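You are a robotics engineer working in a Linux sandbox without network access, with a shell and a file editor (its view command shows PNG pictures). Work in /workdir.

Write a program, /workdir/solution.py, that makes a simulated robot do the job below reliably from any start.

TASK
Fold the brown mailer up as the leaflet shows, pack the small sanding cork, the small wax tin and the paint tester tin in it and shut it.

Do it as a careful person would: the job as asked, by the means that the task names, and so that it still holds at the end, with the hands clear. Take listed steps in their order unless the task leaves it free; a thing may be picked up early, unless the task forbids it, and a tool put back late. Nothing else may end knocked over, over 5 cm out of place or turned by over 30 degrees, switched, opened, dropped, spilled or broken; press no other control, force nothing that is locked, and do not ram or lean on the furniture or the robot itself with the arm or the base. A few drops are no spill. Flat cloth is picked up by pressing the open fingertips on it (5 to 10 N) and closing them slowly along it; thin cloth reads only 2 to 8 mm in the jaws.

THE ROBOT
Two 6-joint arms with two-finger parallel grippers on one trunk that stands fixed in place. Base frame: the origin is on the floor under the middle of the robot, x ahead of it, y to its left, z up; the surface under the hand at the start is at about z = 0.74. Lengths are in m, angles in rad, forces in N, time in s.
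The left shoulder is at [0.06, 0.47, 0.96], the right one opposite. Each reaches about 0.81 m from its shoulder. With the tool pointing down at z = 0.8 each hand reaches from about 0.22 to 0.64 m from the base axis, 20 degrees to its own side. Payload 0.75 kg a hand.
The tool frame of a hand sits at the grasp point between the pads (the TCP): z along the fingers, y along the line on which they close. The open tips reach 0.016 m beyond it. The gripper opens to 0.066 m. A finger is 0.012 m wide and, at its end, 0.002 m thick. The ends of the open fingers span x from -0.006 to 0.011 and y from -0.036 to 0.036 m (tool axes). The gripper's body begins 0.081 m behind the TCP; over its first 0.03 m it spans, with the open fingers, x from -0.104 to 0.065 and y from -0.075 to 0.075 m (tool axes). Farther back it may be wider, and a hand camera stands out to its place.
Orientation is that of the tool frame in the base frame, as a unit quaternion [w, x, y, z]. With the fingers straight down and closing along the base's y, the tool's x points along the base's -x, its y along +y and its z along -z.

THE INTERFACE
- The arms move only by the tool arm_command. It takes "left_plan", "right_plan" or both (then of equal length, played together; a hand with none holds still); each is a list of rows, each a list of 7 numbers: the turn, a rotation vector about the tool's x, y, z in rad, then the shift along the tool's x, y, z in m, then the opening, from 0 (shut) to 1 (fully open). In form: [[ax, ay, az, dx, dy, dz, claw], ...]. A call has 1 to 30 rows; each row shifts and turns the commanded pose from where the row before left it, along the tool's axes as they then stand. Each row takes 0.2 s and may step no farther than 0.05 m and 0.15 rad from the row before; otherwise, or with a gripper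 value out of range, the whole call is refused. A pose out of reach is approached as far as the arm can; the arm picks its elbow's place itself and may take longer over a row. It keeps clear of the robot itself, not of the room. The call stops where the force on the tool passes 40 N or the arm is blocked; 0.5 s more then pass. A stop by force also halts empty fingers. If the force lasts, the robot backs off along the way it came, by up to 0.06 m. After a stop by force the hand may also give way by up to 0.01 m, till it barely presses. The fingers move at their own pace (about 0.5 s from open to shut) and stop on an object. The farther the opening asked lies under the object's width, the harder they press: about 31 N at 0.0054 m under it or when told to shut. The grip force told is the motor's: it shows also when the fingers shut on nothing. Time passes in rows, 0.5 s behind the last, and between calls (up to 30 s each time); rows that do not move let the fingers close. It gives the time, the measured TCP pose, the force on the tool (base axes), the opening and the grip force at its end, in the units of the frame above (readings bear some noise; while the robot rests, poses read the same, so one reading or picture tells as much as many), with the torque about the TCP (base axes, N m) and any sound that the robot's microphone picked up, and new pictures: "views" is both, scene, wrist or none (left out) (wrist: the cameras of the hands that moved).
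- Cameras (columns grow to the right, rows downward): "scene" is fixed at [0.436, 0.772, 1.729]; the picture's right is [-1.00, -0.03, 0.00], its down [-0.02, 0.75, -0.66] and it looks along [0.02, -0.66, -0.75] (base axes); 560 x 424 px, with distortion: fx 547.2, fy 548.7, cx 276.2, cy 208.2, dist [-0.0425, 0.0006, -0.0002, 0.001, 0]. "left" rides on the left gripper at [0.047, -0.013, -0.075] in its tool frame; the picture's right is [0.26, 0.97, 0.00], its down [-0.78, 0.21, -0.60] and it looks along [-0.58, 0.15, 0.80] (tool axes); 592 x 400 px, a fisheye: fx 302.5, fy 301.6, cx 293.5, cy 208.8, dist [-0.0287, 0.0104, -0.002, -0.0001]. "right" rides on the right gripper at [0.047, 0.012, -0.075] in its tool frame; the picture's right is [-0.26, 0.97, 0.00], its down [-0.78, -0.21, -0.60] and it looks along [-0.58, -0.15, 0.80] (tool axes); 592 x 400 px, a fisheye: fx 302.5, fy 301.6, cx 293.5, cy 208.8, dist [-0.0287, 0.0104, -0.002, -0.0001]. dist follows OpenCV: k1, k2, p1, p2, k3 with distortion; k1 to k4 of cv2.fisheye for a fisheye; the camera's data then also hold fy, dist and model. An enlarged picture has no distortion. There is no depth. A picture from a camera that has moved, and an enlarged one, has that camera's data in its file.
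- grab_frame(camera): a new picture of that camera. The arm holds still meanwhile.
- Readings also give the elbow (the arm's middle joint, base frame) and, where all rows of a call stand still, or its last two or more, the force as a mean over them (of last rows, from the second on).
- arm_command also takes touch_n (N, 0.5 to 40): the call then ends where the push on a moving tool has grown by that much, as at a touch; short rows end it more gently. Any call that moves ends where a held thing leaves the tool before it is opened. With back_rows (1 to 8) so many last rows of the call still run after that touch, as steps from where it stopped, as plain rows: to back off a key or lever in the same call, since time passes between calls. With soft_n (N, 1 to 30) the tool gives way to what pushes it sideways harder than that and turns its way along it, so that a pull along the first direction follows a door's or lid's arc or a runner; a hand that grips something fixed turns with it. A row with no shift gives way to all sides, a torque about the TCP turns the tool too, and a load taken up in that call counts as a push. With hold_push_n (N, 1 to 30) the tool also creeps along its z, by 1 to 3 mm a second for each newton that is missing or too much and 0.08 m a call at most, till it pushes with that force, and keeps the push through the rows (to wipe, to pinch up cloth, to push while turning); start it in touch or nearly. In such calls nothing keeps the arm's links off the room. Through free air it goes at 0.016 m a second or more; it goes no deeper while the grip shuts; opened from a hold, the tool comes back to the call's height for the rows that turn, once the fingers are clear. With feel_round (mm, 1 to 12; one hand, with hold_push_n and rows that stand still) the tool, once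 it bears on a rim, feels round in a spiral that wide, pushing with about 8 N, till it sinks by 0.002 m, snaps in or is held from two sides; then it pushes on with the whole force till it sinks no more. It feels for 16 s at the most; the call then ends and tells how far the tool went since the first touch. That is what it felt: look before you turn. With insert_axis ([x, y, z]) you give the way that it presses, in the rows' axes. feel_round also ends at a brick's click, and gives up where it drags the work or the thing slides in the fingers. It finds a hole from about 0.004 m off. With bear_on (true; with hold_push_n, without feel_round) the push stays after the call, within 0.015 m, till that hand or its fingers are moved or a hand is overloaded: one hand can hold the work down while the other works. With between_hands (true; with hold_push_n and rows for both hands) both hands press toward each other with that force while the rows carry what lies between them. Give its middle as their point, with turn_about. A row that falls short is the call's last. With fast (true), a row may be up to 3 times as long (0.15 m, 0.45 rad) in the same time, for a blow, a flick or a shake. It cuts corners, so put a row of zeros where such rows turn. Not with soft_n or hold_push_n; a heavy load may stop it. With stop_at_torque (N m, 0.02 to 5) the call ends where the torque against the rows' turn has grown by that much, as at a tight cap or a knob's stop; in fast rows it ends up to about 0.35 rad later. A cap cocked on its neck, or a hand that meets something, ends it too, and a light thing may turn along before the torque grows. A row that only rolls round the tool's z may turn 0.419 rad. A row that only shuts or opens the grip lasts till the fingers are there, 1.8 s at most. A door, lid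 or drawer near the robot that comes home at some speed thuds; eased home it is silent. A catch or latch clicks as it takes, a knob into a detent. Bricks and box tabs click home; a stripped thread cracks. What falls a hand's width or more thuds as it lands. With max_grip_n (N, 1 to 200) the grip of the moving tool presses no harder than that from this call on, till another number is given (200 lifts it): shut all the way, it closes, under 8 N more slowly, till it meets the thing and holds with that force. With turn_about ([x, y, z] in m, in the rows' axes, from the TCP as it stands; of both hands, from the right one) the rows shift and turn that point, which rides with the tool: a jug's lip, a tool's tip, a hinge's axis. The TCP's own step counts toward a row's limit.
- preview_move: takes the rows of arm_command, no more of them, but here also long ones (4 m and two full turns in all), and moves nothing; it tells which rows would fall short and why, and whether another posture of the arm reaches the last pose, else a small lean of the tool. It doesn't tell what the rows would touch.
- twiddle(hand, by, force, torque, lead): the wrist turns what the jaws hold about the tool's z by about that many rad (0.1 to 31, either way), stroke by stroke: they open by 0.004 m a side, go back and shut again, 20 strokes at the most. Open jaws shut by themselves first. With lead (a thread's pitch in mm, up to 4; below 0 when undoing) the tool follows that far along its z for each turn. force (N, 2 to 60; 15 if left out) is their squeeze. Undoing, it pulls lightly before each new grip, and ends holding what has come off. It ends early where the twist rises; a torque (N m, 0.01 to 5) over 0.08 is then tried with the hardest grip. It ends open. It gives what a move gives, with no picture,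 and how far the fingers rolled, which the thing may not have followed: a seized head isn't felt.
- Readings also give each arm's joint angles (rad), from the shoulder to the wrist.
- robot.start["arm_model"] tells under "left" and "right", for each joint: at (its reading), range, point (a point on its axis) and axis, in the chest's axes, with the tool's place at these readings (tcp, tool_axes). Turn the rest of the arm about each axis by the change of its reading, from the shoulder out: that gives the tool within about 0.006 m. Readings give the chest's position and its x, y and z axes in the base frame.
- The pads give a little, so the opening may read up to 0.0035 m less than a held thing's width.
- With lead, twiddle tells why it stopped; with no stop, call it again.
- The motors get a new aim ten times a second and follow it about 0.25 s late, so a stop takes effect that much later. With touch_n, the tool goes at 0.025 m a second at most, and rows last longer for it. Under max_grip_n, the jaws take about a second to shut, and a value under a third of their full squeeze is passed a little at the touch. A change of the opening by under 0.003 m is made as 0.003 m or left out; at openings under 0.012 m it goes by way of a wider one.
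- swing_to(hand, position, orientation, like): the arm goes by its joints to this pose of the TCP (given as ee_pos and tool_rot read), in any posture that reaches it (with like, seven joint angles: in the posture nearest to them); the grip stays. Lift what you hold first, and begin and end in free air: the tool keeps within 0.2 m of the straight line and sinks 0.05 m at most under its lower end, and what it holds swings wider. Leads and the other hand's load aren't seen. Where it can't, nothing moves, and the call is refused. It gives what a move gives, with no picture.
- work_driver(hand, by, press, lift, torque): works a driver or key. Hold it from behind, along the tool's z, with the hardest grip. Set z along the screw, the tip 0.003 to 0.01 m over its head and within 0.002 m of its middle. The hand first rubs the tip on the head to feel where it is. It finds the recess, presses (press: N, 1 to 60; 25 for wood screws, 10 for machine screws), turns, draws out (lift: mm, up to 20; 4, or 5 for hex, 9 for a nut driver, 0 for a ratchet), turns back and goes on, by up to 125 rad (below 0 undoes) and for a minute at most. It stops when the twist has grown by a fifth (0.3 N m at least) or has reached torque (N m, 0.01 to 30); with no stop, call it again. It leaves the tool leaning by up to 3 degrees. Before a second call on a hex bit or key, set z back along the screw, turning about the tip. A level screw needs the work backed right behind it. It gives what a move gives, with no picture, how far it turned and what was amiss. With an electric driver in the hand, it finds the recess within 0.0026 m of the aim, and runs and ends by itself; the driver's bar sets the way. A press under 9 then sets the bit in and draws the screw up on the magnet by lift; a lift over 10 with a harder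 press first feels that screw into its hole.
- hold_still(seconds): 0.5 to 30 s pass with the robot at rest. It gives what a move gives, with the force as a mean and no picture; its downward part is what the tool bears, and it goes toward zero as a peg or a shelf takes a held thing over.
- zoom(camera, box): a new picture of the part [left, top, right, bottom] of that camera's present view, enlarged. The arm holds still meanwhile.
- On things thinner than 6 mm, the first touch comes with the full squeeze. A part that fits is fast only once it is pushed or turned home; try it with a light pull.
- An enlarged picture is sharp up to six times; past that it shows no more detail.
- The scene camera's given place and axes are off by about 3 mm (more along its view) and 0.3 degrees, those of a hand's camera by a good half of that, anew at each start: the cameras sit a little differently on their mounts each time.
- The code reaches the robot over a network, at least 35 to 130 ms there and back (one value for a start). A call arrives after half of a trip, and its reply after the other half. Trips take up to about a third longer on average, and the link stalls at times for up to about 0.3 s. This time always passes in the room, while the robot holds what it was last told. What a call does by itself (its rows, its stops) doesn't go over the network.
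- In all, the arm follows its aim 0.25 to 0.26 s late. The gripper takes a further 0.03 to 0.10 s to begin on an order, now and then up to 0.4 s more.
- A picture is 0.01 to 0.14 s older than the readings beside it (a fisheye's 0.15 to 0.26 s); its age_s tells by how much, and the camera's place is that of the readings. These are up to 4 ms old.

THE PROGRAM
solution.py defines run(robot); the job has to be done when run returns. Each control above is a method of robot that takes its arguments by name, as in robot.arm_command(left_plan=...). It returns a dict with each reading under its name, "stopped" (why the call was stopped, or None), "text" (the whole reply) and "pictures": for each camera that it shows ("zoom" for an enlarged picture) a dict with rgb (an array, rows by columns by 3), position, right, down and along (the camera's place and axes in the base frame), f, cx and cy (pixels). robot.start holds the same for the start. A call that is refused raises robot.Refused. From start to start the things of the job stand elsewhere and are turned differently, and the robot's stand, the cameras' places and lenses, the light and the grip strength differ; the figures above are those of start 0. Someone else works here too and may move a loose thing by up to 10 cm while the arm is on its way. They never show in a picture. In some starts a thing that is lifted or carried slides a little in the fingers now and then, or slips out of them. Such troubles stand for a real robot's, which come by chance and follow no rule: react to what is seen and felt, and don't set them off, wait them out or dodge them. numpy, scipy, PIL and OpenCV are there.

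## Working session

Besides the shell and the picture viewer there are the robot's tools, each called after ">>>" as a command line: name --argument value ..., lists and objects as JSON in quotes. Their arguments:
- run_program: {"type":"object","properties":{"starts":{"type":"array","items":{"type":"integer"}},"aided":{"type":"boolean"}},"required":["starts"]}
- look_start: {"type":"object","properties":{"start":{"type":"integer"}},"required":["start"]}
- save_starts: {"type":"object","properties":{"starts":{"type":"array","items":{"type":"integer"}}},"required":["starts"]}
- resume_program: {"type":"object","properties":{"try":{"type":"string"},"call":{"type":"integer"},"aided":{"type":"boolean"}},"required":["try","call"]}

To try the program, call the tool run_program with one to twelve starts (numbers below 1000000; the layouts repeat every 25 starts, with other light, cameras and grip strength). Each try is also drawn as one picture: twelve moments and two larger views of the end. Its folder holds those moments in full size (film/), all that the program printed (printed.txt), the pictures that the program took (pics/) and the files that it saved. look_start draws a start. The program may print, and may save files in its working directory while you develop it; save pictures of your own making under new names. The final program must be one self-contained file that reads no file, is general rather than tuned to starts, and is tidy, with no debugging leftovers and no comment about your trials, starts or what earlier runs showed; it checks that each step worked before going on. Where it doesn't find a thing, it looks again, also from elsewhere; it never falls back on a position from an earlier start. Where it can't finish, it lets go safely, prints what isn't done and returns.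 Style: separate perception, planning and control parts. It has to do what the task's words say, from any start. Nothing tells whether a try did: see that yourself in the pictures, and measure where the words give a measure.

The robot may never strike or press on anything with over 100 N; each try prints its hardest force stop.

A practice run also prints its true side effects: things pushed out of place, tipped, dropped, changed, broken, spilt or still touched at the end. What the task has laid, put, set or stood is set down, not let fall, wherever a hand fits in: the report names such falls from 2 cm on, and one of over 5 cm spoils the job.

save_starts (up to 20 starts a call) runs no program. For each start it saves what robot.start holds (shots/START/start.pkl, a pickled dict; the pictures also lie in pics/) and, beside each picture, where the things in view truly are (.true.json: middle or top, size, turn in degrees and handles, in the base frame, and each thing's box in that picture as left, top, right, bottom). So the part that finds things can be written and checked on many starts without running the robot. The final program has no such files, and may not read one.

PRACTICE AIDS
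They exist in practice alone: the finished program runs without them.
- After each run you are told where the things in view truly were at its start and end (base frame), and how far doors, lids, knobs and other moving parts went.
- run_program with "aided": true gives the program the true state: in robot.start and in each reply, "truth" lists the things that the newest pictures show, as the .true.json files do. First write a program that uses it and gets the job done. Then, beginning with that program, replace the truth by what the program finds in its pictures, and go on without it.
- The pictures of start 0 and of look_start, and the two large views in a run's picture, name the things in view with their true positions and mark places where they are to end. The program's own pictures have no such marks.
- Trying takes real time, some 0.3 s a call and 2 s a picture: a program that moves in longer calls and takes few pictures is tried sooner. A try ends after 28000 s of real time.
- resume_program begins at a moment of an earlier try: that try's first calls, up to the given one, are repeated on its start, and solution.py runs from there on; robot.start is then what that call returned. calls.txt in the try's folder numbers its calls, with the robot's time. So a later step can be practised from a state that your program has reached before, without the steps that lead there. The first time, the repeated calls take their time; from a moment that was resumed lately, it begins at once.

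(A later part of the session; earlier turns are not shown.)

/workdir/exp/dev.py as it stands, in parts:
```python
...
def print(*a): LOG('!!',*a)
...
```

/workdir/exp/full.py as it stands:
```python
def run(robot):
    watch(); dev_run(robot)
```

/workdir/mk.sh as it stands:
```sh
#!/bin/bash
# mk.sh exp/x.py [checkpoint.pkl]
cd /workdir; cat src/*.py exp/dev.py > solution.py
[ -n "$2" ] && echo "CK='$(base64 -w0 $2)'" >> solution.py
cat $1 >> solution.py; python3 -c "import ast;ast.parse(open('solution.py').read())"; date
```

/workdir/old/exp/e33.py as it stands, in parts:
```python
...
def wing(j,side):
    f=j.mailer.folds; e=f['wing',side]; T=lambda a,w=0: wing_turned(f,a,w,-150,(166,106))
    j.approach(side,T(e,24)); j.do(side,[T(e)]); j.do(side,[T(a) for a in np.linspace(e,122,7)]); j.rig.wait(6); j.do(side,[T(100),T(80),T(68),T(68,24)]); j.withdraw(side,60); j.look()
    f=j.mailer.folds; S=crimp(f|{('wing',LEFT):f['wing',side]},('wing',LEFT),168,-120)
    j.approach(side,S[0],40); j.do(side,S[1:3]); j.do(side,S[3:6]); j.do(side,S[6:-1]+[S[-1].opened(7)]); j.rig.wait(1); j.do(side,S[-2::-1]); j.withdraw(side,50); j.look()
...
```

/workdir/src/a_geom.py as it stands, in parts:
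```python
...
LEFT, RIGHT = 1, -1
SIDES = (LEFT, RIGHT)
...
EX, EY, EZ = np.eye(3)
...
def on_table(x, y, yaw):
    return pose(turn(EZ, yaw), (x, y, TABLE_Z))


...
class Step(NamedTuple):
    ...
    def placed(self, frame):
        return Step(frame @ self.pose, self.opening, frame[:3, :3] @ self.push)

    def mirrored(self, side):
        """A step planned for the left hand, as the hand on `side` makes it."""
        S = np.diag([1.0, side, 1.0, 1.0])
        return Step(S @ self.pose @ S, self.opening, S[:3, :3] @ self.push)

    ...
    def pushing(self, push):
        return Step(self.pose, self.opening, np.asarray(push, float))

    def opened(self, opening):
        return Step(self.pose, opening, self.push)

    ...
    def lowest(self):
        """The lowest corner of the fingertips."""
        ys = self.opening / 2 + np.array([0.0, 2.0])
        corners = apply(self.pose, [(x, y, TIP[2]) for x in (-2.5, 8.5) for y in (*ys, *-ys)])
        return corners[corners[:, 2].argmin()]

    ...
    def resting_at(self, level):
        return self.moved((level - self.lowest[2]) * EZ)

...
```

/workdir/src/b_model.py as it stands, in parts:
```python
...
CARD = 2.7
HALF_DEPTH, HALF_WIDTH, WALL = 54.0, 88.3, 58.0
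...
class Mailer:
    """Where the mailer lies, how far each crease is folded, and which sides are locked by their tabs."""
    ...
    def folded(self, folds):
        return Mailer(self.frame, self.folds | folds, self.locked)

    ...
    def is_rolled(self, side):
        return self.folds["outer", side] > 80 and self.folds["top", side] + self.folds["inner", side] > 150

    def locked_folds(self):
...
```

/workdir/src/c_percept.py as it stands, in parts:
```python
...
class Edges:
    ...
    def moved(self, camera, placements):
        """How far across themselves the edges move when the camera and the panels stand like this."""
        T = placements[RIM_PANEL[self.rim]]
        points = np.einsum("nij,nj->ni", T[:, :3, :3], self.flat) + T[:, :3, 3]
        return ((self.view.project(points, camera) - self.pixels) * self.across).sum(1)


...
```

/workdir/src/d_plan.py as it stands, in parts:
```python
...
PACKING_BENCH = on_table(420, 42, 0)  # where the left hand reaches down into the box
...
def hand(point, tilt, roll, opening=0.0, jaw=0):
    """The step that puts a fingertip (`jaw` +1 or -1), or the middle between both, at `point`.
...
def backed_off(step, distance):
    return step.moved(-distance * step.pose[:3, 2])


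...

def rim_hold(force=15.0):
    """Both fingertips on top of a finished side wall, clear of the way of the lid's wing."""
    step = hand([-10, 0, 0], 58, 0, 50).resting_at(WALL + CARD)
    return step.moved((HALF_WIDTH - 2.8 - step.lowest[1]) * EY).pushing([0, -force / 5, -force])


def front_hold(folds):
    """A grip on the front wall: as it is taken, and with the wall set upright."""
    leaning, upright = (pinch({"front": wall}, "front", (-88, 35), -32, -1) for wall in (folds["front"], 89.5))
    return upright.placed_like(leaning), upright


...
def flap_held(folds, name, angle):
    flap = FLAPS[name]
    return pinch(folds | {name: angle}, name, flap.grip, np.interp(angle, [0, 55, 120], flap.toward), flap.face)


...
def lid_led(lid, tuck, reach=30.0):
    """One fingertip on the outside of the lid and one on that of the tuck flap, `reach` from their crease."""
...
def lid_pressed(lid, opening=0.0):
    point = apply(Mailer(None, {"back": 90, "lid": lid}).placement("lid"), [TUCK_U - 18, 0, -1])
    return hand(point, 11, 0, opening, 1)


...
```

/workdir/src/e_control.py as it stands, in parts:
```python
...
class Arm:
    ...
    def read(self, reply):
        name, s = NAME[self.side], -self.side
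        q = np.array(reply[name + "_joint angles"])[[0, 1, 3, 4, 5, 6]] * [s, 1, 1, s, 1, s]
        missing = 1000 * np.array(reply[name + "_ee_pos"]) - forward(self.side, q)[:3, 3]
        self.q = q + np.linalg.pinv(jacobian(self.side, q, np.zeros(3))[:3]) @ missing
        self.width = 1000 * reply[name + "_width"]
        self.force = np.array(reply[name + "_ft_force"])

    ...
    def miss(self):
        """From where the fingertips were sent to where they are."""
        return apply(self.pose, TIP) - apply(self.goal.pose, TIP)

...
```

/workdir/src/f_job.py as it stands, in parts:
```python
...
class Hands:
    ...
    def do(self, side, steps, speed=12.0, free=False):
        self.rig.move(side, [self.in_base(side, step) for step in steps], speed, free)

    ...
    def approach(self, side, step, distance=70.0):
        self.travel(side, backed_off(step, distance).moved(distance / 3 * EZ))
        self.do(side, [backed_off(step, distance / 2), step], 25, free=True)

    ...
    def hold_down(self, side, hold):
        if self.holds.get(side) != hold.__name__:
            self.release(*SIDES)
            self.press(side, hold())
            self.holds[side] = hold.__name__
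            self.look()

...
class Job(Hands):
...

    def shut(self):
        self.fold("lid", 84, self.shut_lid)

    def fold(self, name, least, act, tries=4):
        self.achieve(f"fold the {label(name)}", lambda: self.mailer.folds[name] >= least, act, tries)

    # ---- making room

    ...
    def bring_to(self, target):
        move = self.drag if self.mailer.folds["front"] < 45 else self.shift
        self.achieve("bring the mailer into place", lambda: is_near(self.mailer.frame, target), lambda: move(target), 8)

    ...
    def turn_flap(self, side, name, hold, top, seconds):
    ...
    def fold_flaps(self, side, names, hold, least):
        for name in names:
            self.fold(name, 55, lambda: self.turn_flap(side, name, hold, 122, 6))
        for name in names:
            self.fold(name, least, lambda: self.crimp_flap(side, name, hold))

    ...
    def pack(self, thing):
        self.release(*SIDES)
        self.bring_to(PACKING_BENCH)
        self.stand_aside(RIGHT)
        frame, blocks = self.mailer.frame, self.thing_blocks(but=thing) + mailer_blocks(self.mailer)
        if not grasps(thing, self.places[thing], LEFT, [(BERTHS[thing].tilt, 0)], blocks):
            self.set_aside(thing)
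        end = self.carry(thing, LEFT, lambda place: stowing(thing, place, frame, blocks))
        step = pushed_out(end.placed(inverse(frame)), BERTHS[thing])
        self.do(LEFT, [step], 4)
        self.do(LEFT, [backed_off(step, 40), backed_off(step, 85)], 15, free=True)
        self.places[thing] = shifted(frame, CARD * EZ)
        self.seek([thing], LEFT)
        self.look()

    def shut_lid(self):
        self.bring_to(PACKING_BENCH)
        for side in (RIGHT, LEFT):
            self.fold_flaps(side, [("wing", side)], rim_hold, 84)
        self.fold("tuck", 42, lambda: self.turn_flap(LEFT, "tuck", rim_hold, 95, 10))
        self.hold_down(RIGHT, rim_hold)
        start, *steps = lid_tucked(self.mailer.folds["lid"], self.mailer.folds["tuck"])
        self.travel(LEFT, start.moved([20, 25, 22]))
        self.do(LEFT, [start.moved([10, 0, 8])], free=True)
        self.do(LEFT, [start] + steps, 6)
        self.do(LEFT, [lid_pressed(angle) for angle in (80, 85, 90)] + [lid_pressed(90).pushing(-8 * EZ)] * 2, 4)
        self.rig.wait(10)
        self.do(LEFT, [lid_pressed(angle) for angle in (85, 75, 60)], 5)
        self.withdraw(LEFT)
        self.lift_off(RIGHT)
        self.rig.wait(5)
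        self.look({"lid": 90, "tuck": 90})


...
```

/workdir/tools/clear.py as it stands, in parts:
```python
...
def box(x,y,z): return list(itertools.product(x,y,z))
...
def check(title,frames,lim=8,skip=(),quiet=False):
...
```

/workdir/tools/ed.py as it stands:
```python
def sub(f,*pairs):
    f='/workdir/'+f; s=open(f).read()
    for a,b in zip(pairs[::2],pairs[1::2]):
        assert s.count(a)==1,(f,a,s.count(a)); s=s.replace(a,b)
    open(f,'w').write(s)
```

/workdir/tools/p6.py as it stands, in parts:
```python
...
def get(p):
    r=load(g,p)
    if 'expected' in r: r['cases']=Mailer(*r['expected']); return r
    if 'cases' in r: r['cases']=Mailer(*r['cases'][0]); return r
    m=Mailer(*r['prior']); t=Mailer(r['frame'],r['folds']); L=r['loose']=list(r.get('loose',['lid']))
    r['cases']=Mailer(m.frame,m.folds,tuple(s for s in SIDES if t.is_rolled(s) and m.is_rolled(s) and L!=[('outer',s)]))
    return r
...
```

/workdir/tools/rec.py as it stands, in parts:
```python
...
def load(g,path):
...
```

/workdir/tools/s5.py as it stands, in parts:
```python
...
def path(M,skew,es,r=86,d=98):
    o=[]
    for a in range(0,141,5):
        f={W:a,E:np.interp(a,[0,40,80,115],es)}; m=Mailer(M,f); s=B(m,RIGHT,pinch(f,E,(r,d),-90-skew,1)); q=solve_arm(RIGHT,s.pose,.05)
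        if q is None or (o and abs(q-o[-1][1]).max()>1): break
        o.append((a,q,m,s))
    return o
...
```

```bash
cd /workdir && python3 - <<'E'
import sys; sys.path.insert(0,'tools')
from ed import sub
sub('src/b_model.py','''        return self.folds["outer", side] > 80 and self.folds["top", side] + self.folds["inner", side] > 150
''','''        """An outer wall stays upright only while its inner wall, which is hard to see, is down in the box."""
        return self.folds["outer", side] > (80 if self.folds["top", side] + self.folds["inner", side] > 150 else 86)
''')
sub('src/d_plan.py','''def rim_hold(force=15.0):
    """Both fingertips on top of a finished side wall, clear of the way of the lid's wing."""
    step = hand([-10, 0, 0], 58, 0, 50).resting_at(WALL + CARD)
    return step.moved((HALF_WIDTH - 2.8 - step.lowest[1]) * EY).pushing([0, -force / 5, -force])
''','''def rim_hold(force=15.0, inward=7.0, tilt=58.0):
    """Both fingertips on top of a finished side wall."""
    step = hand([-9, 0, 0], tilt, 0, 50).resting_at(WALL + CARD)
    return step.moved((HALF_WIDTH - inward - step.lowest[1]) * EY).pushing([0, -force / 4, -force])


def lid_hold():
    """A hold on the rim that is clear of the way of the lid's wing."""
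    return rim_hold(14, 4.0, 64)
''')
sub('src/f_job.py','''        if self.holds.get(side) != hold.__name__:
''','''        slid_off = self.rig.arms[side].miss[2] < -5
        if self.holds.get(side) != hold.__name__ or slid_off:
''','''    def shut(self):
        self.fold("lid", 84, self.shut_lid)
''','''    def shut(self):
        for side in (RIGHT, LEFT):
            self.bring_to(PACKING_BENCH)
            self.fold_flaps(side, [("wing", side)], rim_hold, 84)
        self.fold("tuck", 40, lambda: self.turn_flap(LEFT, "tuck", rim_hold, 95, 10))
        self.fold("lid", 84, self.shut_lid)
''','''        self.bring_to(PACKING_BENCH)
        for side in (RIGHT, LEFT):
            self.fold_flaps(side, [("wing", side)], rim_hold, 84)
        self.fold("tuck", 42, lambda: self.turn_flap(LEFT, "tuck", rim_hold, 95, 10))
        self.hold_down(RIGHT, rim_hold)
''','''        self.hold_down(RIGHT, lid_hold)
''')
E
cat > /tmp/c1.py <<'E'
exec(open('/workdir/tools/clear.py').read())
for F in (PACKING_BENCH,on_table(453,38,-2),on_table(405,30,4)):
  M=Mailer(F,{('wing',1):93,('wing',-1):93,'tuck':51},(1,-1))
  P=lambda s,st:st.mirrored(s).placed(F)
  check('lidhold',[(M.folded({'lid':a,'tuck':t}),{RIGHT:P(RIGHT,lid_hold()),LEFT:P(LEFT,lid_led(a,t))}) for a,t in ((0,41),(20,58),(32,78),(42,98),(50,114),(62,116))]+[(M.folded({'lid':a,'tuck':95}),{RIGHT:P(RIGHT,lid_hold()),LEFT:P(LEFT,lid_pressed(a))}) for a in (80,90)],skip=('lid','tuck','topR','outerR','innerR'))
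  for s in SIDES: check('rimhold',[(M,{s:P(s,rim_hold())})],skip=('topR','outerR','innerR','topL','outerL','innerL'))
M=Mailer(PACKING_BENCH,{('wing',-1):93},(1,-1)); F=PACKING_BENCH
check('shift',[(M,{1:P(1,st.opened(w))}) for st in front_hold(M.folds) for w in (0,26)])
for n,steps in (('wing',lambda f:[(a,flap_held(f,('wing',1),a)) for a in (0,60,122)]),('tuck',lambda f:[(a,flap_held(f,'tuck',a)) for a in (0,50,95)])):
  check(n,[(M.folded({('wing',1) if n=='wing' else n:a}),{1:P(1,st),-1:P(-1,rim_hold())}) for a,st in steps(M.folds)],skip=('wingL','tuck','topR','outerR','innerR'))
E
python3 /tmp/c1.py
```

```text
## lidhold | L reach 559 q345 [-80.  26. -25.]..[69. 86. 66.] | R reach 427 q345 [ 101.   49. -139.]..[ 101.   49. -139.]
    Rtip-/wingR 2@4, Rtip+/wingR 3@6, Lfing-/tuck 3@0, Rtip+/front_earR 5@0, Lfing+/lid 6@5, Lfing+/tuck 6@5
## rimhold | L reach 391 q345 [-91.  50. 139.]..[-91.  50. 139.]
    Ltip+/wingL 5@0, Ltip-/front_earL 5@0, Lfing+/outerL 7@0, Lfing-/outerL 7@0, Lfing+/topL 7@0, Lfing-/topL 7@0, Lfing+/wingL 8@0
## rimhold | R reach 434 q345 [  93.   44. -131.]..[  93.   44. -131.]
    Rtip-/wingR 5@0, Rtip+/front_earR 5@0, Rfing+/outerR 7@0, Rfing-/outerR 7@0, Rfing+/topR 7@0, Rfing-/topR 7@0, Rfing-/wingR 8@0
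## lidhold | L reach 580 q345 [-54.  25. -20.]..[68. 85. 66.] | R reach 445 q345 [  98.   49. -136.]..[  98.   49. -136.]
    L/UNREACH -99@0, Rtip-/wingR 2@4, Rtip+/wingR 3@6, Lfing-/tuck 3@0, Rtip+/front_earR 5@0, Lfing+/lid 6@5, Lfing+/tuck 6@5
## rimhold | L reach 431 q345 [-83.  53. 132.]..[-83.  53. 132.]
    Ltip+/wingL 5@0, Ltip-/front_earL 5@0, Lfing-/outerL 7@0, Lfing+/outerL 7@0, Lfing+/topL 7@0, Lfing-/topL 7@0, Lfing+/wingL 8@0
## rimhold | R reach 451 q345 [  90.   44. -127.]..[  90.   44. -127.]
    Rtip-/wingR 5@0, Rtip+/front_earR 5@0, Rfing+/outerR 7@0, Rfing-/outerR 7@0, Rfing+/topR 7@0, Rfing-/topR 7@0, Rfing-/wingR 8@0
## lidhold | L reach 535 q345 [-83.  31. -25.]..[64. 80. 61.] | R reach 424 q345 [  96.   53. -139.]..[  96.   53. -139.]
    Rtip-/wingR 2@4, Rtip+/wingR 3@6, Lfing-/tuck 3@0, Rtip+/front_earR 5@0, Lfing+/lid 6@5, Lfing+/tuck 6@5
## rimhold | L reach 368 q345 [-101.   46.  144.]..[-101.   46.  144.]
    Ltip+/wingL 5@0, Ltip-/front_earL 5@0, Lfing-/outerL 7@0, Lfing+/outerL 7@0, Lfing+/topL 7@0, Lfing-/topL 7@0, Lfing+/wingL 8@0
## rimhold | R reach 429 q345 [  89.   47. -131.]..[  89.   47. -131.]
    Rtip-/wingR 5@0, Rtip+/front_earR 5@0, Rfing+/outerR 7@0, Rfing-/outerR 7@0, Rfing+/topR 7@0, Rfing-/topR 7@0, Rfing-/wingR 8@0
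## shift | L reach 414 q345 [-52.  29.  90.]..[-52.  29.  90.]
    Ltip+/front -1@0, Ltip-/front -1@0, Lfing+/front -1@2, Lfing-/front -1@0
## wing | L reach 526 q345 [-34.  27. -98.]..[32. 70. 82.] | R reach 434 q345 [  93.   44. -131.]..[  93.   44. -131.]
    Lfing+/wingL -1@1, Lfing-/wingL -1@0, Rtip-/wingR 5@0, Rtip+/front_earR 5@0, Rfing+/outerR 7@0, Rfing-/outerR 7@0, Lrail/tuck 7@2, Rfing+/topR 7@0, Rfing-/topR 7@0, Rfing-/wingR 8@0
## tuck | L reach 447 q345 [-128.   60.  -53.]..[-91.  73.  73.] | R reach 434 q345 [  93.   44. -131.]..[  93.   44. -131.]
    Lfing+/tuck -1@2, Lfing-/tuck -1@1, Rtip-/wingR 5@0, Rtip+/front_earR 5@0, Rfing+/outerR 7@0, Rfing-/outerR 7@0, Rfing+/topR 7@0, Rfing-/topR 7@0, Rfing-/wingR 8@0
```

```bash
cd /workdir && python3 - <<'E'
import sys; sys.path.insert(0,'tools')
from ed import sub
sub('src/d_plan.py','hand([-9, 0, 0], tilt','hand([-12, 0, 0], tilt')
sub('src/f_job.py','''        self.hold_down(RIGHT, lid_hold)
''','''        if self.mailer.folds["lid"] < 12:
            self.bring_to(PACKING_BENCH)
        self.hold_down(RIGHT, lid_hold)
''')
E
cat > /tmp/c1.py <<'E'
exec(open('/workdir/tools/clear.py').read())
F=PACKING_BENCH
P=lambda s,st:st.mirrored(s).placed(F)
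for lid in (0,12):
 for w in (60,93):
  M=Mailer(F,{('wing',1):w,('wing',-1):w,'tuck':51,'lid':lid},(1,-1))
  check(f'shift {lid} {w}',[(M,{1:P(1,backed_off(st,d).moved(d/3*EZ).opened(w))}) for st in front_hold(M.folds) for w in (0,26) for d in (0,35,70)],lim=15)
E
python3 /tmp/c1.py; cat /tmp/p6_new.txt | cut -c1-130
```

```text
## shift 0 60 | L reach 414 q345 [-52.  29.  81.]..[-41.  38.  90.]
    Lrail/wingL -7@6, Ltip+/front -1@0, Ltip-/front -1@0, Lfing+/front -1@6, Lfing-/front -1@0, Lfing+/topL 10@0, Lfing-/topL 10@0, Lfing+/innerL 11@0, Lfing-/innerL 11@0
## shift 0 93 | L reach 414 q345 [-52.  29.  81.]..[-41.  38.  90.]
    Lrail/wingL -7@0, Ltip+/front -1@0, Ltip-/front -1@0, Lfing+/front -1@6, Lfing-/front -1@0, Lfing+/topL 10@0, Lfing-/topL 10@0, Lfing+/innerL 11@0, Lfing-/innerL 11@0
## shift 12 60 | L reach 414 q345 [-52.  29.  81.]..[-41.  38.  90.]
    Lrail/wingL -8@0, Ltip+/front -1@0, Ltip-/front -1@0, Lfing+/front -1@6, Lfing-/front -1@0, Lfing+/topL 10@0, Lfing-/topL 10@0, Lfing+/innerL 11@0, Lfing-/innerL 11@0, Lfing+/tuck 12@4, Lrail/tuck 12@1, Lrail/lid 12@1
## shift 12 93 | L reach 414 q345 [-52.  29.  81.]..[-41.  38.  90.]
    Lrail/wingL -7@6, Ltip+/front -1@0, Ltip-/front -1@0, Lfing+/front -1@6, Lfing-/front -1@0, Lfing+/wingL 8@3, Lfing+/topL 10@0, Lfing-/topL 10@0, Lfing+/innerL 11@0, Lfing-/innerL 11@0, Lfing+/tuck 12@4, Lrail/tuck 12@1
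== 068_start126 50 gauge [-2.9  3.4  0.4] sd [0.6 0.8 0.3] 0.8s max 4.9
   0223 [ 0.7 -2.2 -0.3] 
   0484 [0.  1.2 0.1] feL=96(90) tL*=52(81) iL*=54(98)
   0490 [0.8 0.9 0. ] feL=96(90)
   0543 [ 0.1 -0.8 -0.3] feR=95(90) beR=95(90) oR*=95(90) tR*=49(82) iR*=56(97)
   0627 [ 0.5 -0.5  0.2] wR*=24(69)
   0707 [-1.1  0.3  0. ] lid*=87(91)
== 068_start128 49 gauge [-0.1 -0.6  0.2] sd [0.5 0.6 0.3] 0.6s max 4.0
   0534 [ 0.2 -1.  -0.3] tR*=97(82)
== 068_start130 51 gauge [ 0.3 -0.2  0.4] sd [0.5 0.7 0.3] 0.8s max 5.0
   0525 [ 0.3 -0.5  0. ] tR*=50(82) iR*=57(98)
   0703 [-0.9 -0.5  0. ] lid*=87(92)
```

```bash
cd /workdir && pkill -f tools/p6.py; cp old/src_068/c_percept.py src/c_percept.py && python3 - <<'E'
import sys; sys.path.insert(0,'tools')
from ed import sub
sub('src/f_job.py','''        if self.mailer.folds["lid"] < 12:
            self.bring_to(PACKING_BENCH)
''','','''        for side in (RIGHT, LEFT):
            self.bring_to(PACKING_BENCH)
            self.fold_flaps(side, [("wing"''','''        self.bring_to(PACKING_BENCH)
        for side in (RIGHT, LEFT):
            self.fold_flaps(side, [("wing"''')
E
python3 - <<'E'
import glob,pickle
o=[];l=[]
for f in sorted(glob.glob('/workdir/runs/06[68]*/rec_*fit.pkl'))+sorted(glob.glob('/workdir/runs/059*/rec_*fit.pkl')):
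    r=pickle.load(open(f,'rb'))
    if not r.get('got') or not r.get('loose'): continue
    k=list(r['loose'])[0]
    if k[0]=='outer': o.append((round(r['folds'][k]),round(r['got'][1][k]),round(r['folds']['top',k[1]]+r['folds']['inner',k[1]])))
    if k=='lid': l.append((round(r['folds'][k]),round(r['got'][1][k])))
print(sorted(x for x in o if x[0]>56)); print(sorted(l))
E
diff -r old/src_068 src | grep -c '^[<>]'; timeout 500 python3 tools/dry.py full 0 | tail -3
```

```text
[(90, 90, 179), (90, 90, 179), (90, 90, 179), (90, 90, 179), (90, 90, 179), (90, 90, 179), (90, 90, 179), (90, 90, 179), (90, 90, 179), (90, 91, 179), (90, 91, 179), (90, 91, 179), (90, 92, 179), (90, 92, 179), (90, 92, 179), (90, 92, 179), (90, 92, 179), (90, 92, 179), (90, 92, 179), (90, 92, 179), (90, 92, 179), (90, 92, 179), (90, 92, 179), (90, 92, 179), (90, 92, 179), (90, 92, 179), (90, 92, 179), (90, 92, 179), (90, 92, 179), (90, 92, 179), (90, 92, 179), (90, 92, 179), (90, 93, 179), (90, 93, 179), (90, 93, 179), (90, 93, 179), (90, 93, 179), (90, 93, 179), (90, 93, 179), (90, 93, 179), (90, 93, 179), (90, 93, 179), (90, 93, 179), (90, 93, 179), (90, 93, 179), (90, 93, 179), (90, 93, 179), (90, 93, 179), (90, 93, 179), (90, 93, 179), (90, 93, 179), (90, 94, 179), (90, 94, 179), (90, 94, 179), (90, 94, 179), (90, 94, 179), (90, 94, 179), (90, 94, 179), (90, 94, 179), (90, 95, 179), (90, 95, 179), (90, 95, 179), (90, 95, 179), (90, 95, 179)]
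[(-3, 113), (24, 25), (24, 25), (24, 25), (24, 27), (54, 58), (54, 58), (91, 87), (91, 90), (91, 90), (91, 90), (92, 86), (92, 87), (92, 90), (92, 90), (92, 90), (92, 90), (92, 90), (92, 90)]
31
The mailer is folded, packed and shut.
0 t989 pics 164 cpu4 [13, 13] pL15>[330 400] sL48>[370  20] sL0>[330 500] wL0>[430 400] drag2 sL16>[427   5] wL5>[408  57] pL27>[448  42] fold_ears/fold_flaps/turn_flap:L jump fold_ears/fold_flaps/turn_flap:R jump fold_walls/stand_wall_up/raise_wall:R jump
```

```bash
cd /workdir && python3 - <<'E'
import sys; sys.path.insert(0,'tools')
from ed import sub
sub('src/f_job.py','''    def shut_lid(self):
        self.hold_down(RIGHT, lid_hold)
        start, *steps''','''    def tuck_lid_in(self):
        start, *steps''','''        self.do(LEFT, [start] + steps, 6)
        self.do(LEFT, [lid_pressed(angle) for angle in (80''','''        self.do(LEFT, [start] + steps, 6)

    def shut_lid(self):
        self.hold_down(RIGHT, lid_hold)
        if self.mailer.folds["lid"] < 72:
            self.tuck_lid_in()
        else:
            self.approach(LEFT, lid_pressed(65))
        self.do(LEFT, [lid_pressed(angle) for angle in (80''')
E
timeout 500 python3 tools/dry.py full 4 | tail -2 | cut -c1-100; rm -rf old/src_069; cp -r src old/src_069; ./mk.sh exp/full.py
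```

```text
The mailer is folded, packed and shut.
4 t986 pics 164 cpu4 [13, 13] wL0>[330 400] pL30>[330 500] sL0>[430 400] drag1 drag2 sL16>[427   5] 
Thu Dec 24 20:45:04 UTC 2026
```

>>> run_program --starts '[125,129,133,134,136,138,144,145,146,147,148,149]' --aided true

```text
start 125: the program ran to its end; ended at 1379 s after 803 calls; force stops 4, the hardest at 51 N; side effects: none; picture: runs/069_start125/film.png
truly, at the start (base frame, m): brown mailer middle [0.346, -0.193, 0.741], turned -85.0 degrees; small sanding cork middle [0.631, 0.061, 0.749], turned 108.0 degrees; brown mailer inside top [0.35, -0.193, 0.743], turned -85.0 degrees; small wax tin middle [0.469, 0.052, 0.75], turned -54.0 degrees; paint tester tin middle [0.619, 0.216, 0.753], turned -112.0 degrees; brown mailer back wall middle [0.428, -0.186, 0.741], turned to -0.0 degrees (shut 90.0, open 0.0); brown mailer right outer wall middle [0.356, -0.31, 0.741], turned to -0.0 degrees (shut 90.0, open 0.0); brown mailer front wall middle [0.263, -0.201, 0.741], turned to -0.0 degrees (shut 90.0, open 0.0); brown mailer right back ear middle [0.436, -0.295, 0.741], turned to 0.0 degrees (shut 90.0, open 0.0); brown mailer right front ear middle [0.274, -0.309, 0.741], turned to -0.0 degrees (shut 90.0, open 0.0); brown mailer right wall top middle [0.358, -0.343, 0.741], turned to 0.0 degrees (shut 90.0, open 0.0); brown mailer left outer wall middle [0.335, -0.076, 0.741], turned to -0.0 degrees (shut 90.0, open 0.0); brown mailer left back ear middle [0.417, -0.078, 0.741], turned to 0.0 degrees (shut 90.0, open 0.0); brown mailer lid middle [0.509, -0.179, 0.741], turned to -0.0 degrees (shut 90.0, open 0.0); brown mailer right inner wall middle [0.361, -0.374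, 0.741], turned to 0.0 degrees (shut 90.0, open 0.0); brown mailer left front ear middle [0.255, -0.092, 0.741], turned to -0.0 degrees (shut 90.0, open 0.0)
truly, at the end (base frame, m): brown mailer middle [0.366, 0.016, 0.742], turned -67.0 degrees; small sanding cork middle [0.388, -0.023, 0.753], turned 117.0 degrees; brown mailer inside top [0.37, 0.017, 0.743], turned -67.0 degrees; small wax tin middle [0.33, 0.052, 0.753], turned -76.0 degrees; paint tester tin middle [0.387, 0.039, 0.756], turned -152.0 degrees; brown mailer left lid wing middle [0.358, 0.094, 0.848], turned to 93.7 degrees (shut 90.0, open 0.0); brown mailer right lid wing middle [0.417, -0.046, 0.848], turned to 91.3 degrees (shut 90.0, open 0.0); brown mailer left wall top middle [0.333, 0.094, 0.799], turned to 93.5 degrees (shut 90.0, open 0.0); brown mailer tuck flap middle [0.376, 0.02, 0.894], turned to 99.6 degrees (shut 90.0, open 0.0); brown mailer lid middle [0.406, 0.033, 0.851], turned to 9.1 degrees (shut 90.0, open 0.0); brown mailer right wall top middle [0.399, -0.063, 0.799], turned to 95.0 degrees (shut 90.0, open 0.0); brown mailer left outer wall middle [0.331, 0.097, 0.771], turned to 89.5 degrees (shut 90.0, open 0.0); brown mailer left inner wall middle [0.334, 0.091, 0.771], turned to 85.8 degrees (shut 90.0, open 0.0); brown mailer right front ear middle [0.371, -0.075, 0.769], turned to 89.5 degrees (shut 90.0, open 0.0); brown mailer right outer wall middle [0.4, -0.066, 0.771], turned to 89.5 degrees (shut 90.0, open 0.0); brown mailer right inner wall middle [0.397, -0.059, 0.77], turned to 84.3 degrees (shut 90.0, open 0.0)
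truly, parts that move: brown mailer back wall turns from 90 (shut) to 0 (open) degrees: -0 at the start, -0 to 141.6 on the way, 90.8 at the end; brown mailer right outer wall turns from 90 (shut) to 0 (open) degrees: -0 at the start, -0.4 to 90.5 on the way, 89.5 at the end; brown mailer front wall turns from 90 (shut) to 0 (open) degrees: -0 at the start, -0 to 140.7 on the way, 89.5 at the end; brown mailer right back ear turns from 90 (shut) to 0 (open) degrees: 0 at the start, -17.2 to 170 on the way, 89.5 at the end; brown mailer right front ear turns from 90 (shut) to 0 (open) degrees: -0 at the start, -17.4 to 170.3 on the way, 89.5 at the end; brown mailer right wall top turns from 90 (shut) to 0 (open) degrees: 0 at the start, 0 to 99 on the way, 95 at the end; brown mailer left outer wall turns from 90 (shut) to 0 (open) degrees: -0 at the start, -1.2 to 90.6 on the way, 89.5 at the end; brown mailer left back ear turns from 90 (shut) to 0 (open) degrees: 0 at the start, -1.4 to 167.8 on the way, 89.5 at the end

start 129: the program ran to its end; ended at 1409 s after 799 calls; force stops 4, the hardest at 52 N; side effects: none; picture: runs/069_start129/film.png
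truly, at the start (base frame, m): brown mailer middle [0.493, -0.242, 0.741], turned -123.0 degrees; small sanding cork middle [0.36, -0.024, 0.749], turned 122.0 degrees; brown mailer inside top [0.496, -0.244, 0.743], turned -123.0 degrees; small wax tin middle [0.326, 0.1, 0.75], turned 162.0 degrees; paint tester tin middle [0.533, 0.014, 0.753], turned -138.0 degrees; brown mailer right front ear middle [0.365, -0.289, 0.741], turned to -0.0 degrees (shut 90.0, open 0.0); brown mailer front wall middle [0.423, -0.197, 0.741], turned to 0.0 degrees (shut 90.0, open 0.0); brown mailer right outer wall middle [0.429, -0.341, 0.741], turned to -0.0 degrees (shut 90.0, open 0.0); brown mailer right wall top middle [0.412, -0.368, 0.741], turned to 0.0 degrees (shut 90.0, open 0.0); brown mailer right inner wall middle [0.395, -0.395, 0.741], turned to 0.0 degrees (shut 90.0, open 0.0); brown mailer left front ear middle [0.483, -0.106, 0.741], turned to -0.0 degrees (shut 90.0, open 0.0); brown mailer right back ear middle [0.503, -0.377, 0.741], turned to 0.0 degrees (shut 90.0, open 0.0); brown mailer back wall middle [0.563, -0.287, 0.741], turned to -0.0 degrees (shut 90.0, open 0.0); brown mailer left outer wall middle [0.556, -0.143, 0.741], turned to -0.0 degrees (shut 90.0, open 0.0); brown mailer left wall top middle [0.574, -0.116, 0.741], turned to 0.0 degrees (shut 90.0, open 0.0); brown mailer left back ear middle [0.62, -0.194, 0.741], turned to 0.0 degrees (shut 90.0, open 0.0)
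truly, at the end (base frame, m): brown mailer middle [0.36, 0.007, 0.742], turned -67.0 degrees; small sanding cork middle [0.381, -0.033, 0.753], turned 117.0 degrees; brown mailer inside top [0.364, 0.008, 0.743], turned -67.0 degrees; small wax tin middle [0.321, 0.043, 0.753], turned 139.0 degrees; paint tester tin middle [0.38, 0.028, 0.756], turned -179.0 degrees; brown mailer left lid wing middle [0.352, 0.085, 0.848], turned to 94.4 degrees (shut 90.0, open 0.0); brown mailer right lid wing middle [0.411, -0.053, 0.848], turned to 94.9 degrees (shut 90.0, open 0.0); brown mailer right wall top middle [0.394, -0.072, 0.799], turned to 95.0 degrees (shut 90.0, open 0.0); brown mailer left wall top middle [0.327, 0.085, 0.799], turned to 93.6 degrees (shut 90.0, open 0.0); brown mailer lid middle [0.4, 0.024, 0.851], turned to 10.0 degrees (shut 90.0, open 0.0); brown mailer tuck flap middle [0.369, 0.011, 0.894], turned to 98.7 degrees (shut 90.0, open 0.0); brown mailer right outer wall middle [0.395, -0.075, 0.771], turned to 89.5 degrees (shut 90.0, open 0.0); brown mailer left outer wall middle [0.325, 0.088, 0.771], turned to 89.5 degrees (shut 90.0, open 0.0); brown mailer left inner wall middle [0.328, 0.082, 0.771], turned to 85.7 degrees (shut 90.0, open 0.0); brown mailer back wall middle [0.41, 0.028, 0.771], turned to 90.7 degrees (shut 90.0, open 0.0); brown mailer front wall middle [0.311, -0.015, 0.77], turned to 89.7 degrees (shut 90.0, open 0.0)
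truly, parts that move: brown mailer right front ear turns from 90 (shut) to 0 (open) degrees: -0 at the start, -18.1 to 172 on the way, 89.5 at the end; brown mailer front wall turns from 90 (shut) to 0 (open) degrees: 0 at the start, 0 to 140.5 on the way, 89.7 at the end; brown mailer right outer wall turns from 90 (shut) to 0 (open) degrees: -0 at the start, -0.2 to 90.5 on the way, 89.5 at the end; brown mailer right wall top turns from 90 (shut) to 0 (open) degrees: 0 at the start, 0 to 99.3 on the way, 95 at the end; brown mailer right inner wall turns from 90 (shut) to 0 (open) degrees: 0 at the start, 0 to 101.5 on the way, 84.3 at the end; brown mailer left front ear turns from 90 (shut) to 0 (open) degrees: -0 at the start, -9.3 to 168.2 on the way, 89.5 at the end; brown mailer right back ear turns from 90 (shut) to 0 (open) degrees: 0 at the start, -16.4 to 171.2 on the way, 89.5 at the end; brown mailer back wall turns from 90 (shut) to 0 (open) degrees: -0 at the start, -0 to 141.1 on the way, 90.7 at the end

start 133: the program ran to its end; ended at 1434 s after 794 calls; force stops 3, the hardest at 44 N; side effects: none; picture: runs/069_start133/film.png
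truly, at the start (base frame, m): brown mailer middle [0.234, -0.098, 0.741], turned -89.0 degrees; small sanding cork middle [0.332, 0.101, 0.749], turned 11.0 degrees; brown mailer inside top [0.238, -0.098, 0.743], turned -89.0 degrees; small wax tin middle [0.422, 0.166, 0.75], turned -149.0 degrees; paint tester tin middle [0.444, 0.246, 0.753], turned 75.0 degrees; brown mailer back wall middle [0.317, -0.097, 0.741], turned to -0.0 degrees (shut 90.0, open 0.0); brown mailer lid middle [0.398, -0.095, 0.741], turned to -0.0 degrees (shut 90.0, open 0.0); brown mailer right back ear middle [0.317, -0.205, 0.741], turned to 0.0 degrees (shut 90.0, open 0.0); brown mailer right lid wing middle [0.4, -0.194, 0.741], turned to 0.0 degrees (shut 90.0, open 0.0); brown mailer left back ear middle [0.314, 0.012, 0.741], turned to 0.0 degrees (shut 90.0, open 0.0); brown mailer left lid wing middle [0.397, 0.003, 0.741], turned to 0.0 degrees (shut 90.0, open 0.0); brown mailer tuck flap middle [0.476, -0.094, 0.741], turned to -0.0 degrees (shut 90.0, open 0.0); brown mailer right outer wall middle [0.236, -0.216, 0.741], turned to -0.0 degrees (shut 90.0, open 0.0); brown mailer left outer wall middle [0.232, 0.019, 0.741], turned to -0.0 degrees (shut 90.0, open 0.0); gilt ornament middle [0.505, 0.455, 0.746], turned 0.0 degrees; brown mailer right wall top middle [0.236, -0.248, 0.741], turned to 0.0 degrees (shut 90.0, open 0.0)
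truly, at the end (base frame, m): brown mailer middle [0.4, 0.018, 0.742], turned -84.0 degrees; small sanding cork middle [0.412, -0.026, 0.753], turned -80.0 degrees; brown mailer inside top [0.404, 0.018, 0.743], turned -84.0 degrees; small wax tin middle [0.373, 0.064, 0.753], turned 175.0 degrees; paint tester tin middle [0.425, 0.032, 0.756], turned 18.0 degrees; brown mailer left lid wing middle [0.396, 0.094, 0.825], turned to 92.0 degrees (shut 90.0, open 0.0); brown mailer tuck flap middle [0.367, 0.014, 0.859], turned to 95.0 degrees (shut 90.0, open 0.0); brown mailer left wall top middle [0.391, 0.102, 0.799], turned to 93.3 degrees (shut 90.0, open 0.0); brown mailer right lid wing middle [0.411, -0.057, 0.825], turned to 93.1 degrees (shut 90.0, open 0.0); brown mailer right wall top middle [0.408, -0.067, 0.799], turned to 95.1 degrees (shut 90.0, open 0.0); brown mailer lid middle [0.419, 0.02, 0.839], turned to 42.7 degrees (shut 90.0, open 0.0); brown mailer left outer wall middle [0.391, 0.106, 0.771], turned to 89.5 degrees (shut 90.0, open 0.0); brown mailer left inner wall middle [0.391, 0.099, 0.771], turned to 85.9 degrees (shut 90.0, open 0.0); brown mailer right outer wall middle [0.409, -0.07, 0.771], turned to 89.5 degrees (shut 90.0, open 0.0); brown mailer right inner wall middle [0.408, -0.063, 0.77], turned to 84.2 degrees (shut 90.0, open 0.0); brown mailer front wall middle [0.346, 0.012, 0.77], turned to 89.5 degrees (shut 90.0, open 0.0)
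truly, parts that move: brown mailer back wall turns from 90 (shut) to 0 (open) degrees: -0 at the start, -0 to 139.9 on the way, 89.1 at the end; brown mailer lid turns from 90 (shut) to 0 (open) degrees: -0 at the start, -2 to 77 on the way, 42.7 at the end; brown mailer right back ear turns from 90 (shut) to 0 (open) degrees: 0 at the start, -14.9 to 169 on the way, 89.5 at the end; brown mailer right lid wing turns from 90 (shut) to 0 (open) degrees: 0 at the start, -0.9 to 170.2 on the way, 93.1 at the end; brown mailer left back ear turns from 90 (shut) to 0 (open) degrees: 0 at the start, -1.3 to 169.8 on the way, 89.5 at the end; brown mailer left lid wing turns from 90 (shut) to 0 (open) degrees: 0 at the start, -2.8 to 169.2 on the way, 92 at the end; brown mailer tuck flap turns from 90 (shut) to 0 (open) degrees: -0 at the start, -0 to 172 on the way, 95 at the end; brown mailer right outer wall turns from 90 (shut) to 0 (open) degrees: -0 at the start, -0.2 to 90.5 on the way, 89.5 at the end

start 134: the program ran to its end; ended at 1401 s after 817 calls; force stops 5, the hardest at 49 N; side effects: none; picture: runs/069_start134/film.png
truly, at the start (base frame, m): brown mailer middle [0.33, -0.315, 0.742], turned -67.0 degrees; small sanding cork middle [0.294, 0.206, 0.749], turned 86.0 degrees; brown mailer inside top [0.333, -0.314, 0.743], turned -67.0 degrees; small wax tin middle [0.316, 0.032, 0.75], turned 12.0 degrees; paint tester tin middle [0.497, -0.028, 0.753], turned -148.0 degrees; brown mailer front wall middle [0.254, -0.348, 0.742], turned to -0.0 degrees (shut 90.0, open 0.0); brown mailer back wall middle [0.406, -0.283, 0.742], turned to -0.0 degrees (shut 90.0, open 0.0); brown mailer right outer wall middle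 [0.376, -0.424, 0.742], turned to -0.0 degrees (shut 90.0, open 0.0); brown mailer right front ear middle [0.297, -0.447, 0.742], turned to -0.0 degrees (shut 90.0, open 0.0); brown mailer left outer wall middle [0.284, -0.207, 0.742], turned to -0.0 degrees (shut 90.0, open 0.0); brown mailer left front ear middle [0.212, -0.248, 0.742], turned to -0.0 degrees (shut 90.0, open 0.0); brown mailer right wall top middle [0.389, -0.453, 0.742], turned to -0.0 degrees (shut 90.0, open 0.0); brown mailer right back ear middle [0.447, -0.383, 0.742], turned to -0.0 degrees (shut 90.0, open 0.0); brown mailer left back ear middle [0.362, -0.184, 0.742], turned to -0.0 degrees (shut 90.0, open 0.0); brown mailer left wall top middle [0.271, -0.178, 0.742], turned to -0.0 degrees (shut 90.0, open 0.0); brown mailer right inner wall middle [0.401, -0.483, 0.742], turned to -0.0 degrees (shut 90.0, open 0.0)
truly, at the end (base frame, m): brown mailer middle [0.34, 0.019, 0.742], turned -66.0 degrees; small sanding cork middle [0.363, -0.02, 0.753], turned 119.0 degrees; brown mailer inside top [0.344, 0.021, 0.743], turned -66.0 degrees; small wax tin middle [0.31, 0.054, 0.753], turned -1.0 degrees; paint tester tin middle [0.355, 0.04, 0.756], turned 174.0 degrees; brown mailer left lid wing middle [0.33, 0.099, 0.848], turned to 89.9 degrees (shut 90.0, open 0.0); brown mailer right lid wing middle [0.392, -0.041, 0.848], turned to 93.5 degrees (shut 90.0, open 0.0); brown mailer lid middle [0.38, 0.037, 0.851], turned to 9.2 degrees (shut 90.0, open 0.0); brown mailer tuck flap middle [0.351, 0.024, 0.892], turned to 103.3 degrees (shut 90.0, open 0.0); brown mailer left wall top middle [0.306, 0.097, 0.799], turned to 93.5 degrees (shut 90.0, open 0.0); brown mailer right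 wall top middle [0.375, -0.059, 0.799], turned to 95.0 degrees (shut 90.0, open 0.0); brown mailer left outer wall middle [0.304, 0.1, 0.771], turned to 89.5 degrees (shut 90.0, open 0.0); brown mailer right outer wall middle [0.376, -0.062, 0.771], turned to 89.5 degrees (shut 90.0, open 0.0); brown mailer left inner wall middle [0.307, 0.094, 0.771], turned to 85.7 degrees (shut 90.0, open 0.0); brown mailer back wall middle [0.389, 0.041, 0.771], turned to 90.9 degrees (shut 90.0, open 0.0); gilt ornament middle [0.505, 0.355, 0.746], turned 0.0 degrees
truly, parts that move: brown mailer front wall turns from 90 (shut) to 0 (open) degrees: -0 at the start, -0 to 140.5 on the way, 89.5 at the end; brown mailer back wall turns from 90 (shut) to 0 (open) degrees: -0 at the start, -0 to 140.4 on the way, 90.9 at the end; brown mailer right outer wall turns from 90 (shut) to 0 (open) degrees: -0 at the start, -0.4 to 90.5 on the way, 89.5 at the end; brown mailer right front ear turns from 90 (shut) to 0 (open) degrees: -0 at the start, -17.4 to 169.3 on the way, 89.5 at the end; brown mailer left outer wall turns from 90 (shut) to 0 (open) degrees: -0 at the start, -1.2 to 90.6 on the way, 89.5 at the end; brown mailer left front ear turns from 90 (shut) to 0 (open) degrees: -0 at the start, -12.6 to 169.2 on the way, 89.5 at the end; brown mailer right wall top turns from 90 (shut) to 0 (open) degrees: -0 at the start, -0 to 99.4 on the way, 95 at the end; brown mailer right back ear turns from 90 (shut) to 0 (open) degrees: -0 at the start, -14.2 to 168.9 on the way, 89.5 at the end

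start 136: the program ran to its end; ended at 1218 s after 699 calls; force stops 0; side effects: none; picture: runs/069_start136/film.png
truly, at the start (base frame, m): brown mailer middle [0.326, -0.136, 0.741], turned -72.0 degrees; small sanding cork middle [0.311, 0.147, 0.749], turned 27.0 degrees; brown mailer inside top [0.33, -0.135, 0.743], turned -72.0 degrees; small wax tin middle [0.283, 0.026, 0.753], turned -12.0 degrees; paint tester tin middle [0.408, 0.154, 0.753], turned 133.0 degrees; brown mailer back wall middle [0.405, -0.111, 0.741], turned to -0.0 degrees (shut 90.0, open 0.0); brown mailer right back ear middle [0.437, -0.215, 0.741], turned to 0.0 degrees (shut 90.0, open 0.0); brown mailer right outer wall middle [0.362, -0.248, 0.741], turned to 0.0 degrees (shut 90.0, open 0.0); brown mailer lid middle [0.483, -0.086, 0.741], turned to -0.0 degrees (shut 90.0, open 0.0); brown mailer right lid wing middle [0.513, -0.179, 0.741], turned to 0.0 degrees (shut 90.0, open 0.0); brown mailer right wall top middle [0.372, -0.279, 0.741], turned to 0.0 degrees (shut 90.0, open 0.0); brown mailer left back ear middle [0.37, -0.008, 0.741], turned to 0.0 degrees (shut 90.0, open 0.0); brown mailer front wall middle [0.247, -0.162, 0.742], turned to -0.0 degrees (shut 90.0, open 0.0); brown mailer left outer wall middle [0.29, -0.024, 0.741], turned to -0.0 degrees (shut 90.0, open 0.0); brown mailer right front ear middle [0.282, -0.265, 0.741], turned to -0.0 degrees (shut 90.0, open 0.0); brown mailer right inner wall middle [0.382, -0.309, 0.741], turned to 0.0 degrees (shut 90.0, open 0.0)
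truly, at the end (base frame, m): brown mailer middle [0.425, 0.034, 0.741], turned -94.0 degrees; brown mailer left wall top middle [0.43, 0.119, 0.799], turned to 93.7 degrees (shut 90.0, open 0.0); brown mailer left front ear middle [0.4, 0.121, 0.769], turned to 89.5 degrees (shut 90.0, open 0.0); brown mailer right wall top middle [0.419, -0.051, 0.8], turned to 82.4 degrees (shut 90.0, open 0.0); brown mailer left lid wing middle [0.431, 0.11, 0.776], turned to 92.8 degrees (shut 90.0, open 0.0); brown mailer front wall middle [0.371, 0.038, 0.77], turned to 89.4 degrees (shut 90.0, open 0.0); brown mailer tuck flap middle [0.374, 0.038, 0.769], turned to 88.0 degrees (shut 90.0, open 0.0); brown mailer lid middle [0.425, 0.034, 0.797], turned to 91.5 degrees (shut 90.0, open 0.0); brown mailer left outer wall middle [0.431, 0.123, 0.771], turned to 89.5 degrees (shut 90.0, open 0.0); brown mailer left inner wall middle [0.43, 0.116, 0.771], turned to 85.6 degrees (shut 90.0, open 0.0); brown mailer right outer wall middle [0.419, -0.054, 0.771], turned to 89.6 degrees (shut 90.0, open 0.0); brown mailer right lid wing middle [0.42, -0.042, 0.776], turned to 92.1 degrees (shut 90.0, open 0.0); brown mailer right inner wall middle [0.419, -0.047, 0.772], turned to 96.9 degrees (shut 90.0, open 0.0); brown mailer back wall middle [0.478, 0.031, 0.771], turned to 91.0 degrees (shut 90.0, open 0.0); gilt ornament middle [0.555, 0.355, 0.746], turned 0.0 degrees; white china knob middle [0.58, 0.439, 0.752], turned -90.0 degrees
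truly, parts that move: brown mailer back wall turns from 90 (shut) to 0 (open) degrees: -0 at the start, -0 to 139.9 on the way, 91 at the end; brown mailer right back ear turns from 90 (shut) to 0 (open) degrees: 0 at the start, -13.6 to 169.3 on the way, 89.8 at the end; brown mailer right outer wall turns from 90 (shut) to 0 (open) degrees: 0 at the start, -0.2 to 90.5 on the way, 89.6 at the end; brown mailer lid turns from 90 (shut) to 0 (open) degrees: -0 at the start, -2.7 to 91.5 on the way, 91.5 at the end; brown mailer right lid wing turns from 90 (shut) to 0 (open) degrees: 0 at the start, 0 to 172 on the way, 92.1 at the end; brown mailer right wall top turns from 90 (shut) to 0 (open) degrees: 0 at the start, 0 to 99.4 on the way, 82.4 at the end; brown mailer left back ear turns from 90 (shut) to 0 (open) degrees: 0 at the start, -1.7 to 168.5 on the way, 89.5 at the end; brown mailer front wall turns from 90 (shut) to 0 (open) degrees: -0 at the start, -0 to 140.2 on the way, 89.4 at the end

start 138: the program ran to its end; ended at 1436 s after 805 calls; force stops 4, the hardest at 49 N; side effects: none; picture: runs/069_start138/film.png
truly, at the start (base frame, m): brown mailer middle [0.339, -0.198, 0.741], turned -111.0 degrees; small sanding cork middle [0.589, -0.052, 0.749], turned 103.0 degrees; brown mailer inside top [0.343, -0.199, 0.743], turned -111.0 degrees; small wax tin middle [0.517, 0.192, 0.75], turned 44.0 degrees; paint tester tin middle [0.311, 0.108, 0.753], turned 125.0 degrees; brown mailer back wall middle [0.417, -0.228, 0.741], turned to -0.0 degrees (shut 90.0, open 0.0); brown mailer left inner wall middle [0.404, -0.028, 0.741], turned to 0.0 degrees (shut 90.0, open 0.0); brown mailer front wall middle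 [0.262, -0.168, 0.741], turned to 0.0 degrees (shut 90.0, open 0.0); brown mailer right outer wall middle [0.297, -0.308, 0.741], turned to -0.0 degrees (shut 90.0, open 0.0); brown mailer right back ear middle [0.376, -0.329, 0.741], turned to 0.0 degrees (shut 90.0, open 0.0); brown mailer left wall top middle [0.393, -0.058, 0.741], turned to 0.0 degrees (shut 90.0, open 0.0); brown mailer left outer wall middle [0.381, -0.088, 0.741], turned to -0.0 degrees (shut 90.0, open 0.0); brown mailer left front ear middle [0.302, -0.067, 0.741], turned to -0.0 degrees (shut 90.0, open 0.0); brown mailer left back ear middle [0.454, -0.126, 0.741], turned to 0.0 degrees (shut 90.0, open 0.0); brown mailer right wall top middle [0.285, -0.338, 0.741], turned to 0.0 degrees (shut 90.0, open 0.0); brown mailer lid middle [0.493, -0.257, 0.741], turned to -0.0 degrees (shut 90.0, open 0.0)
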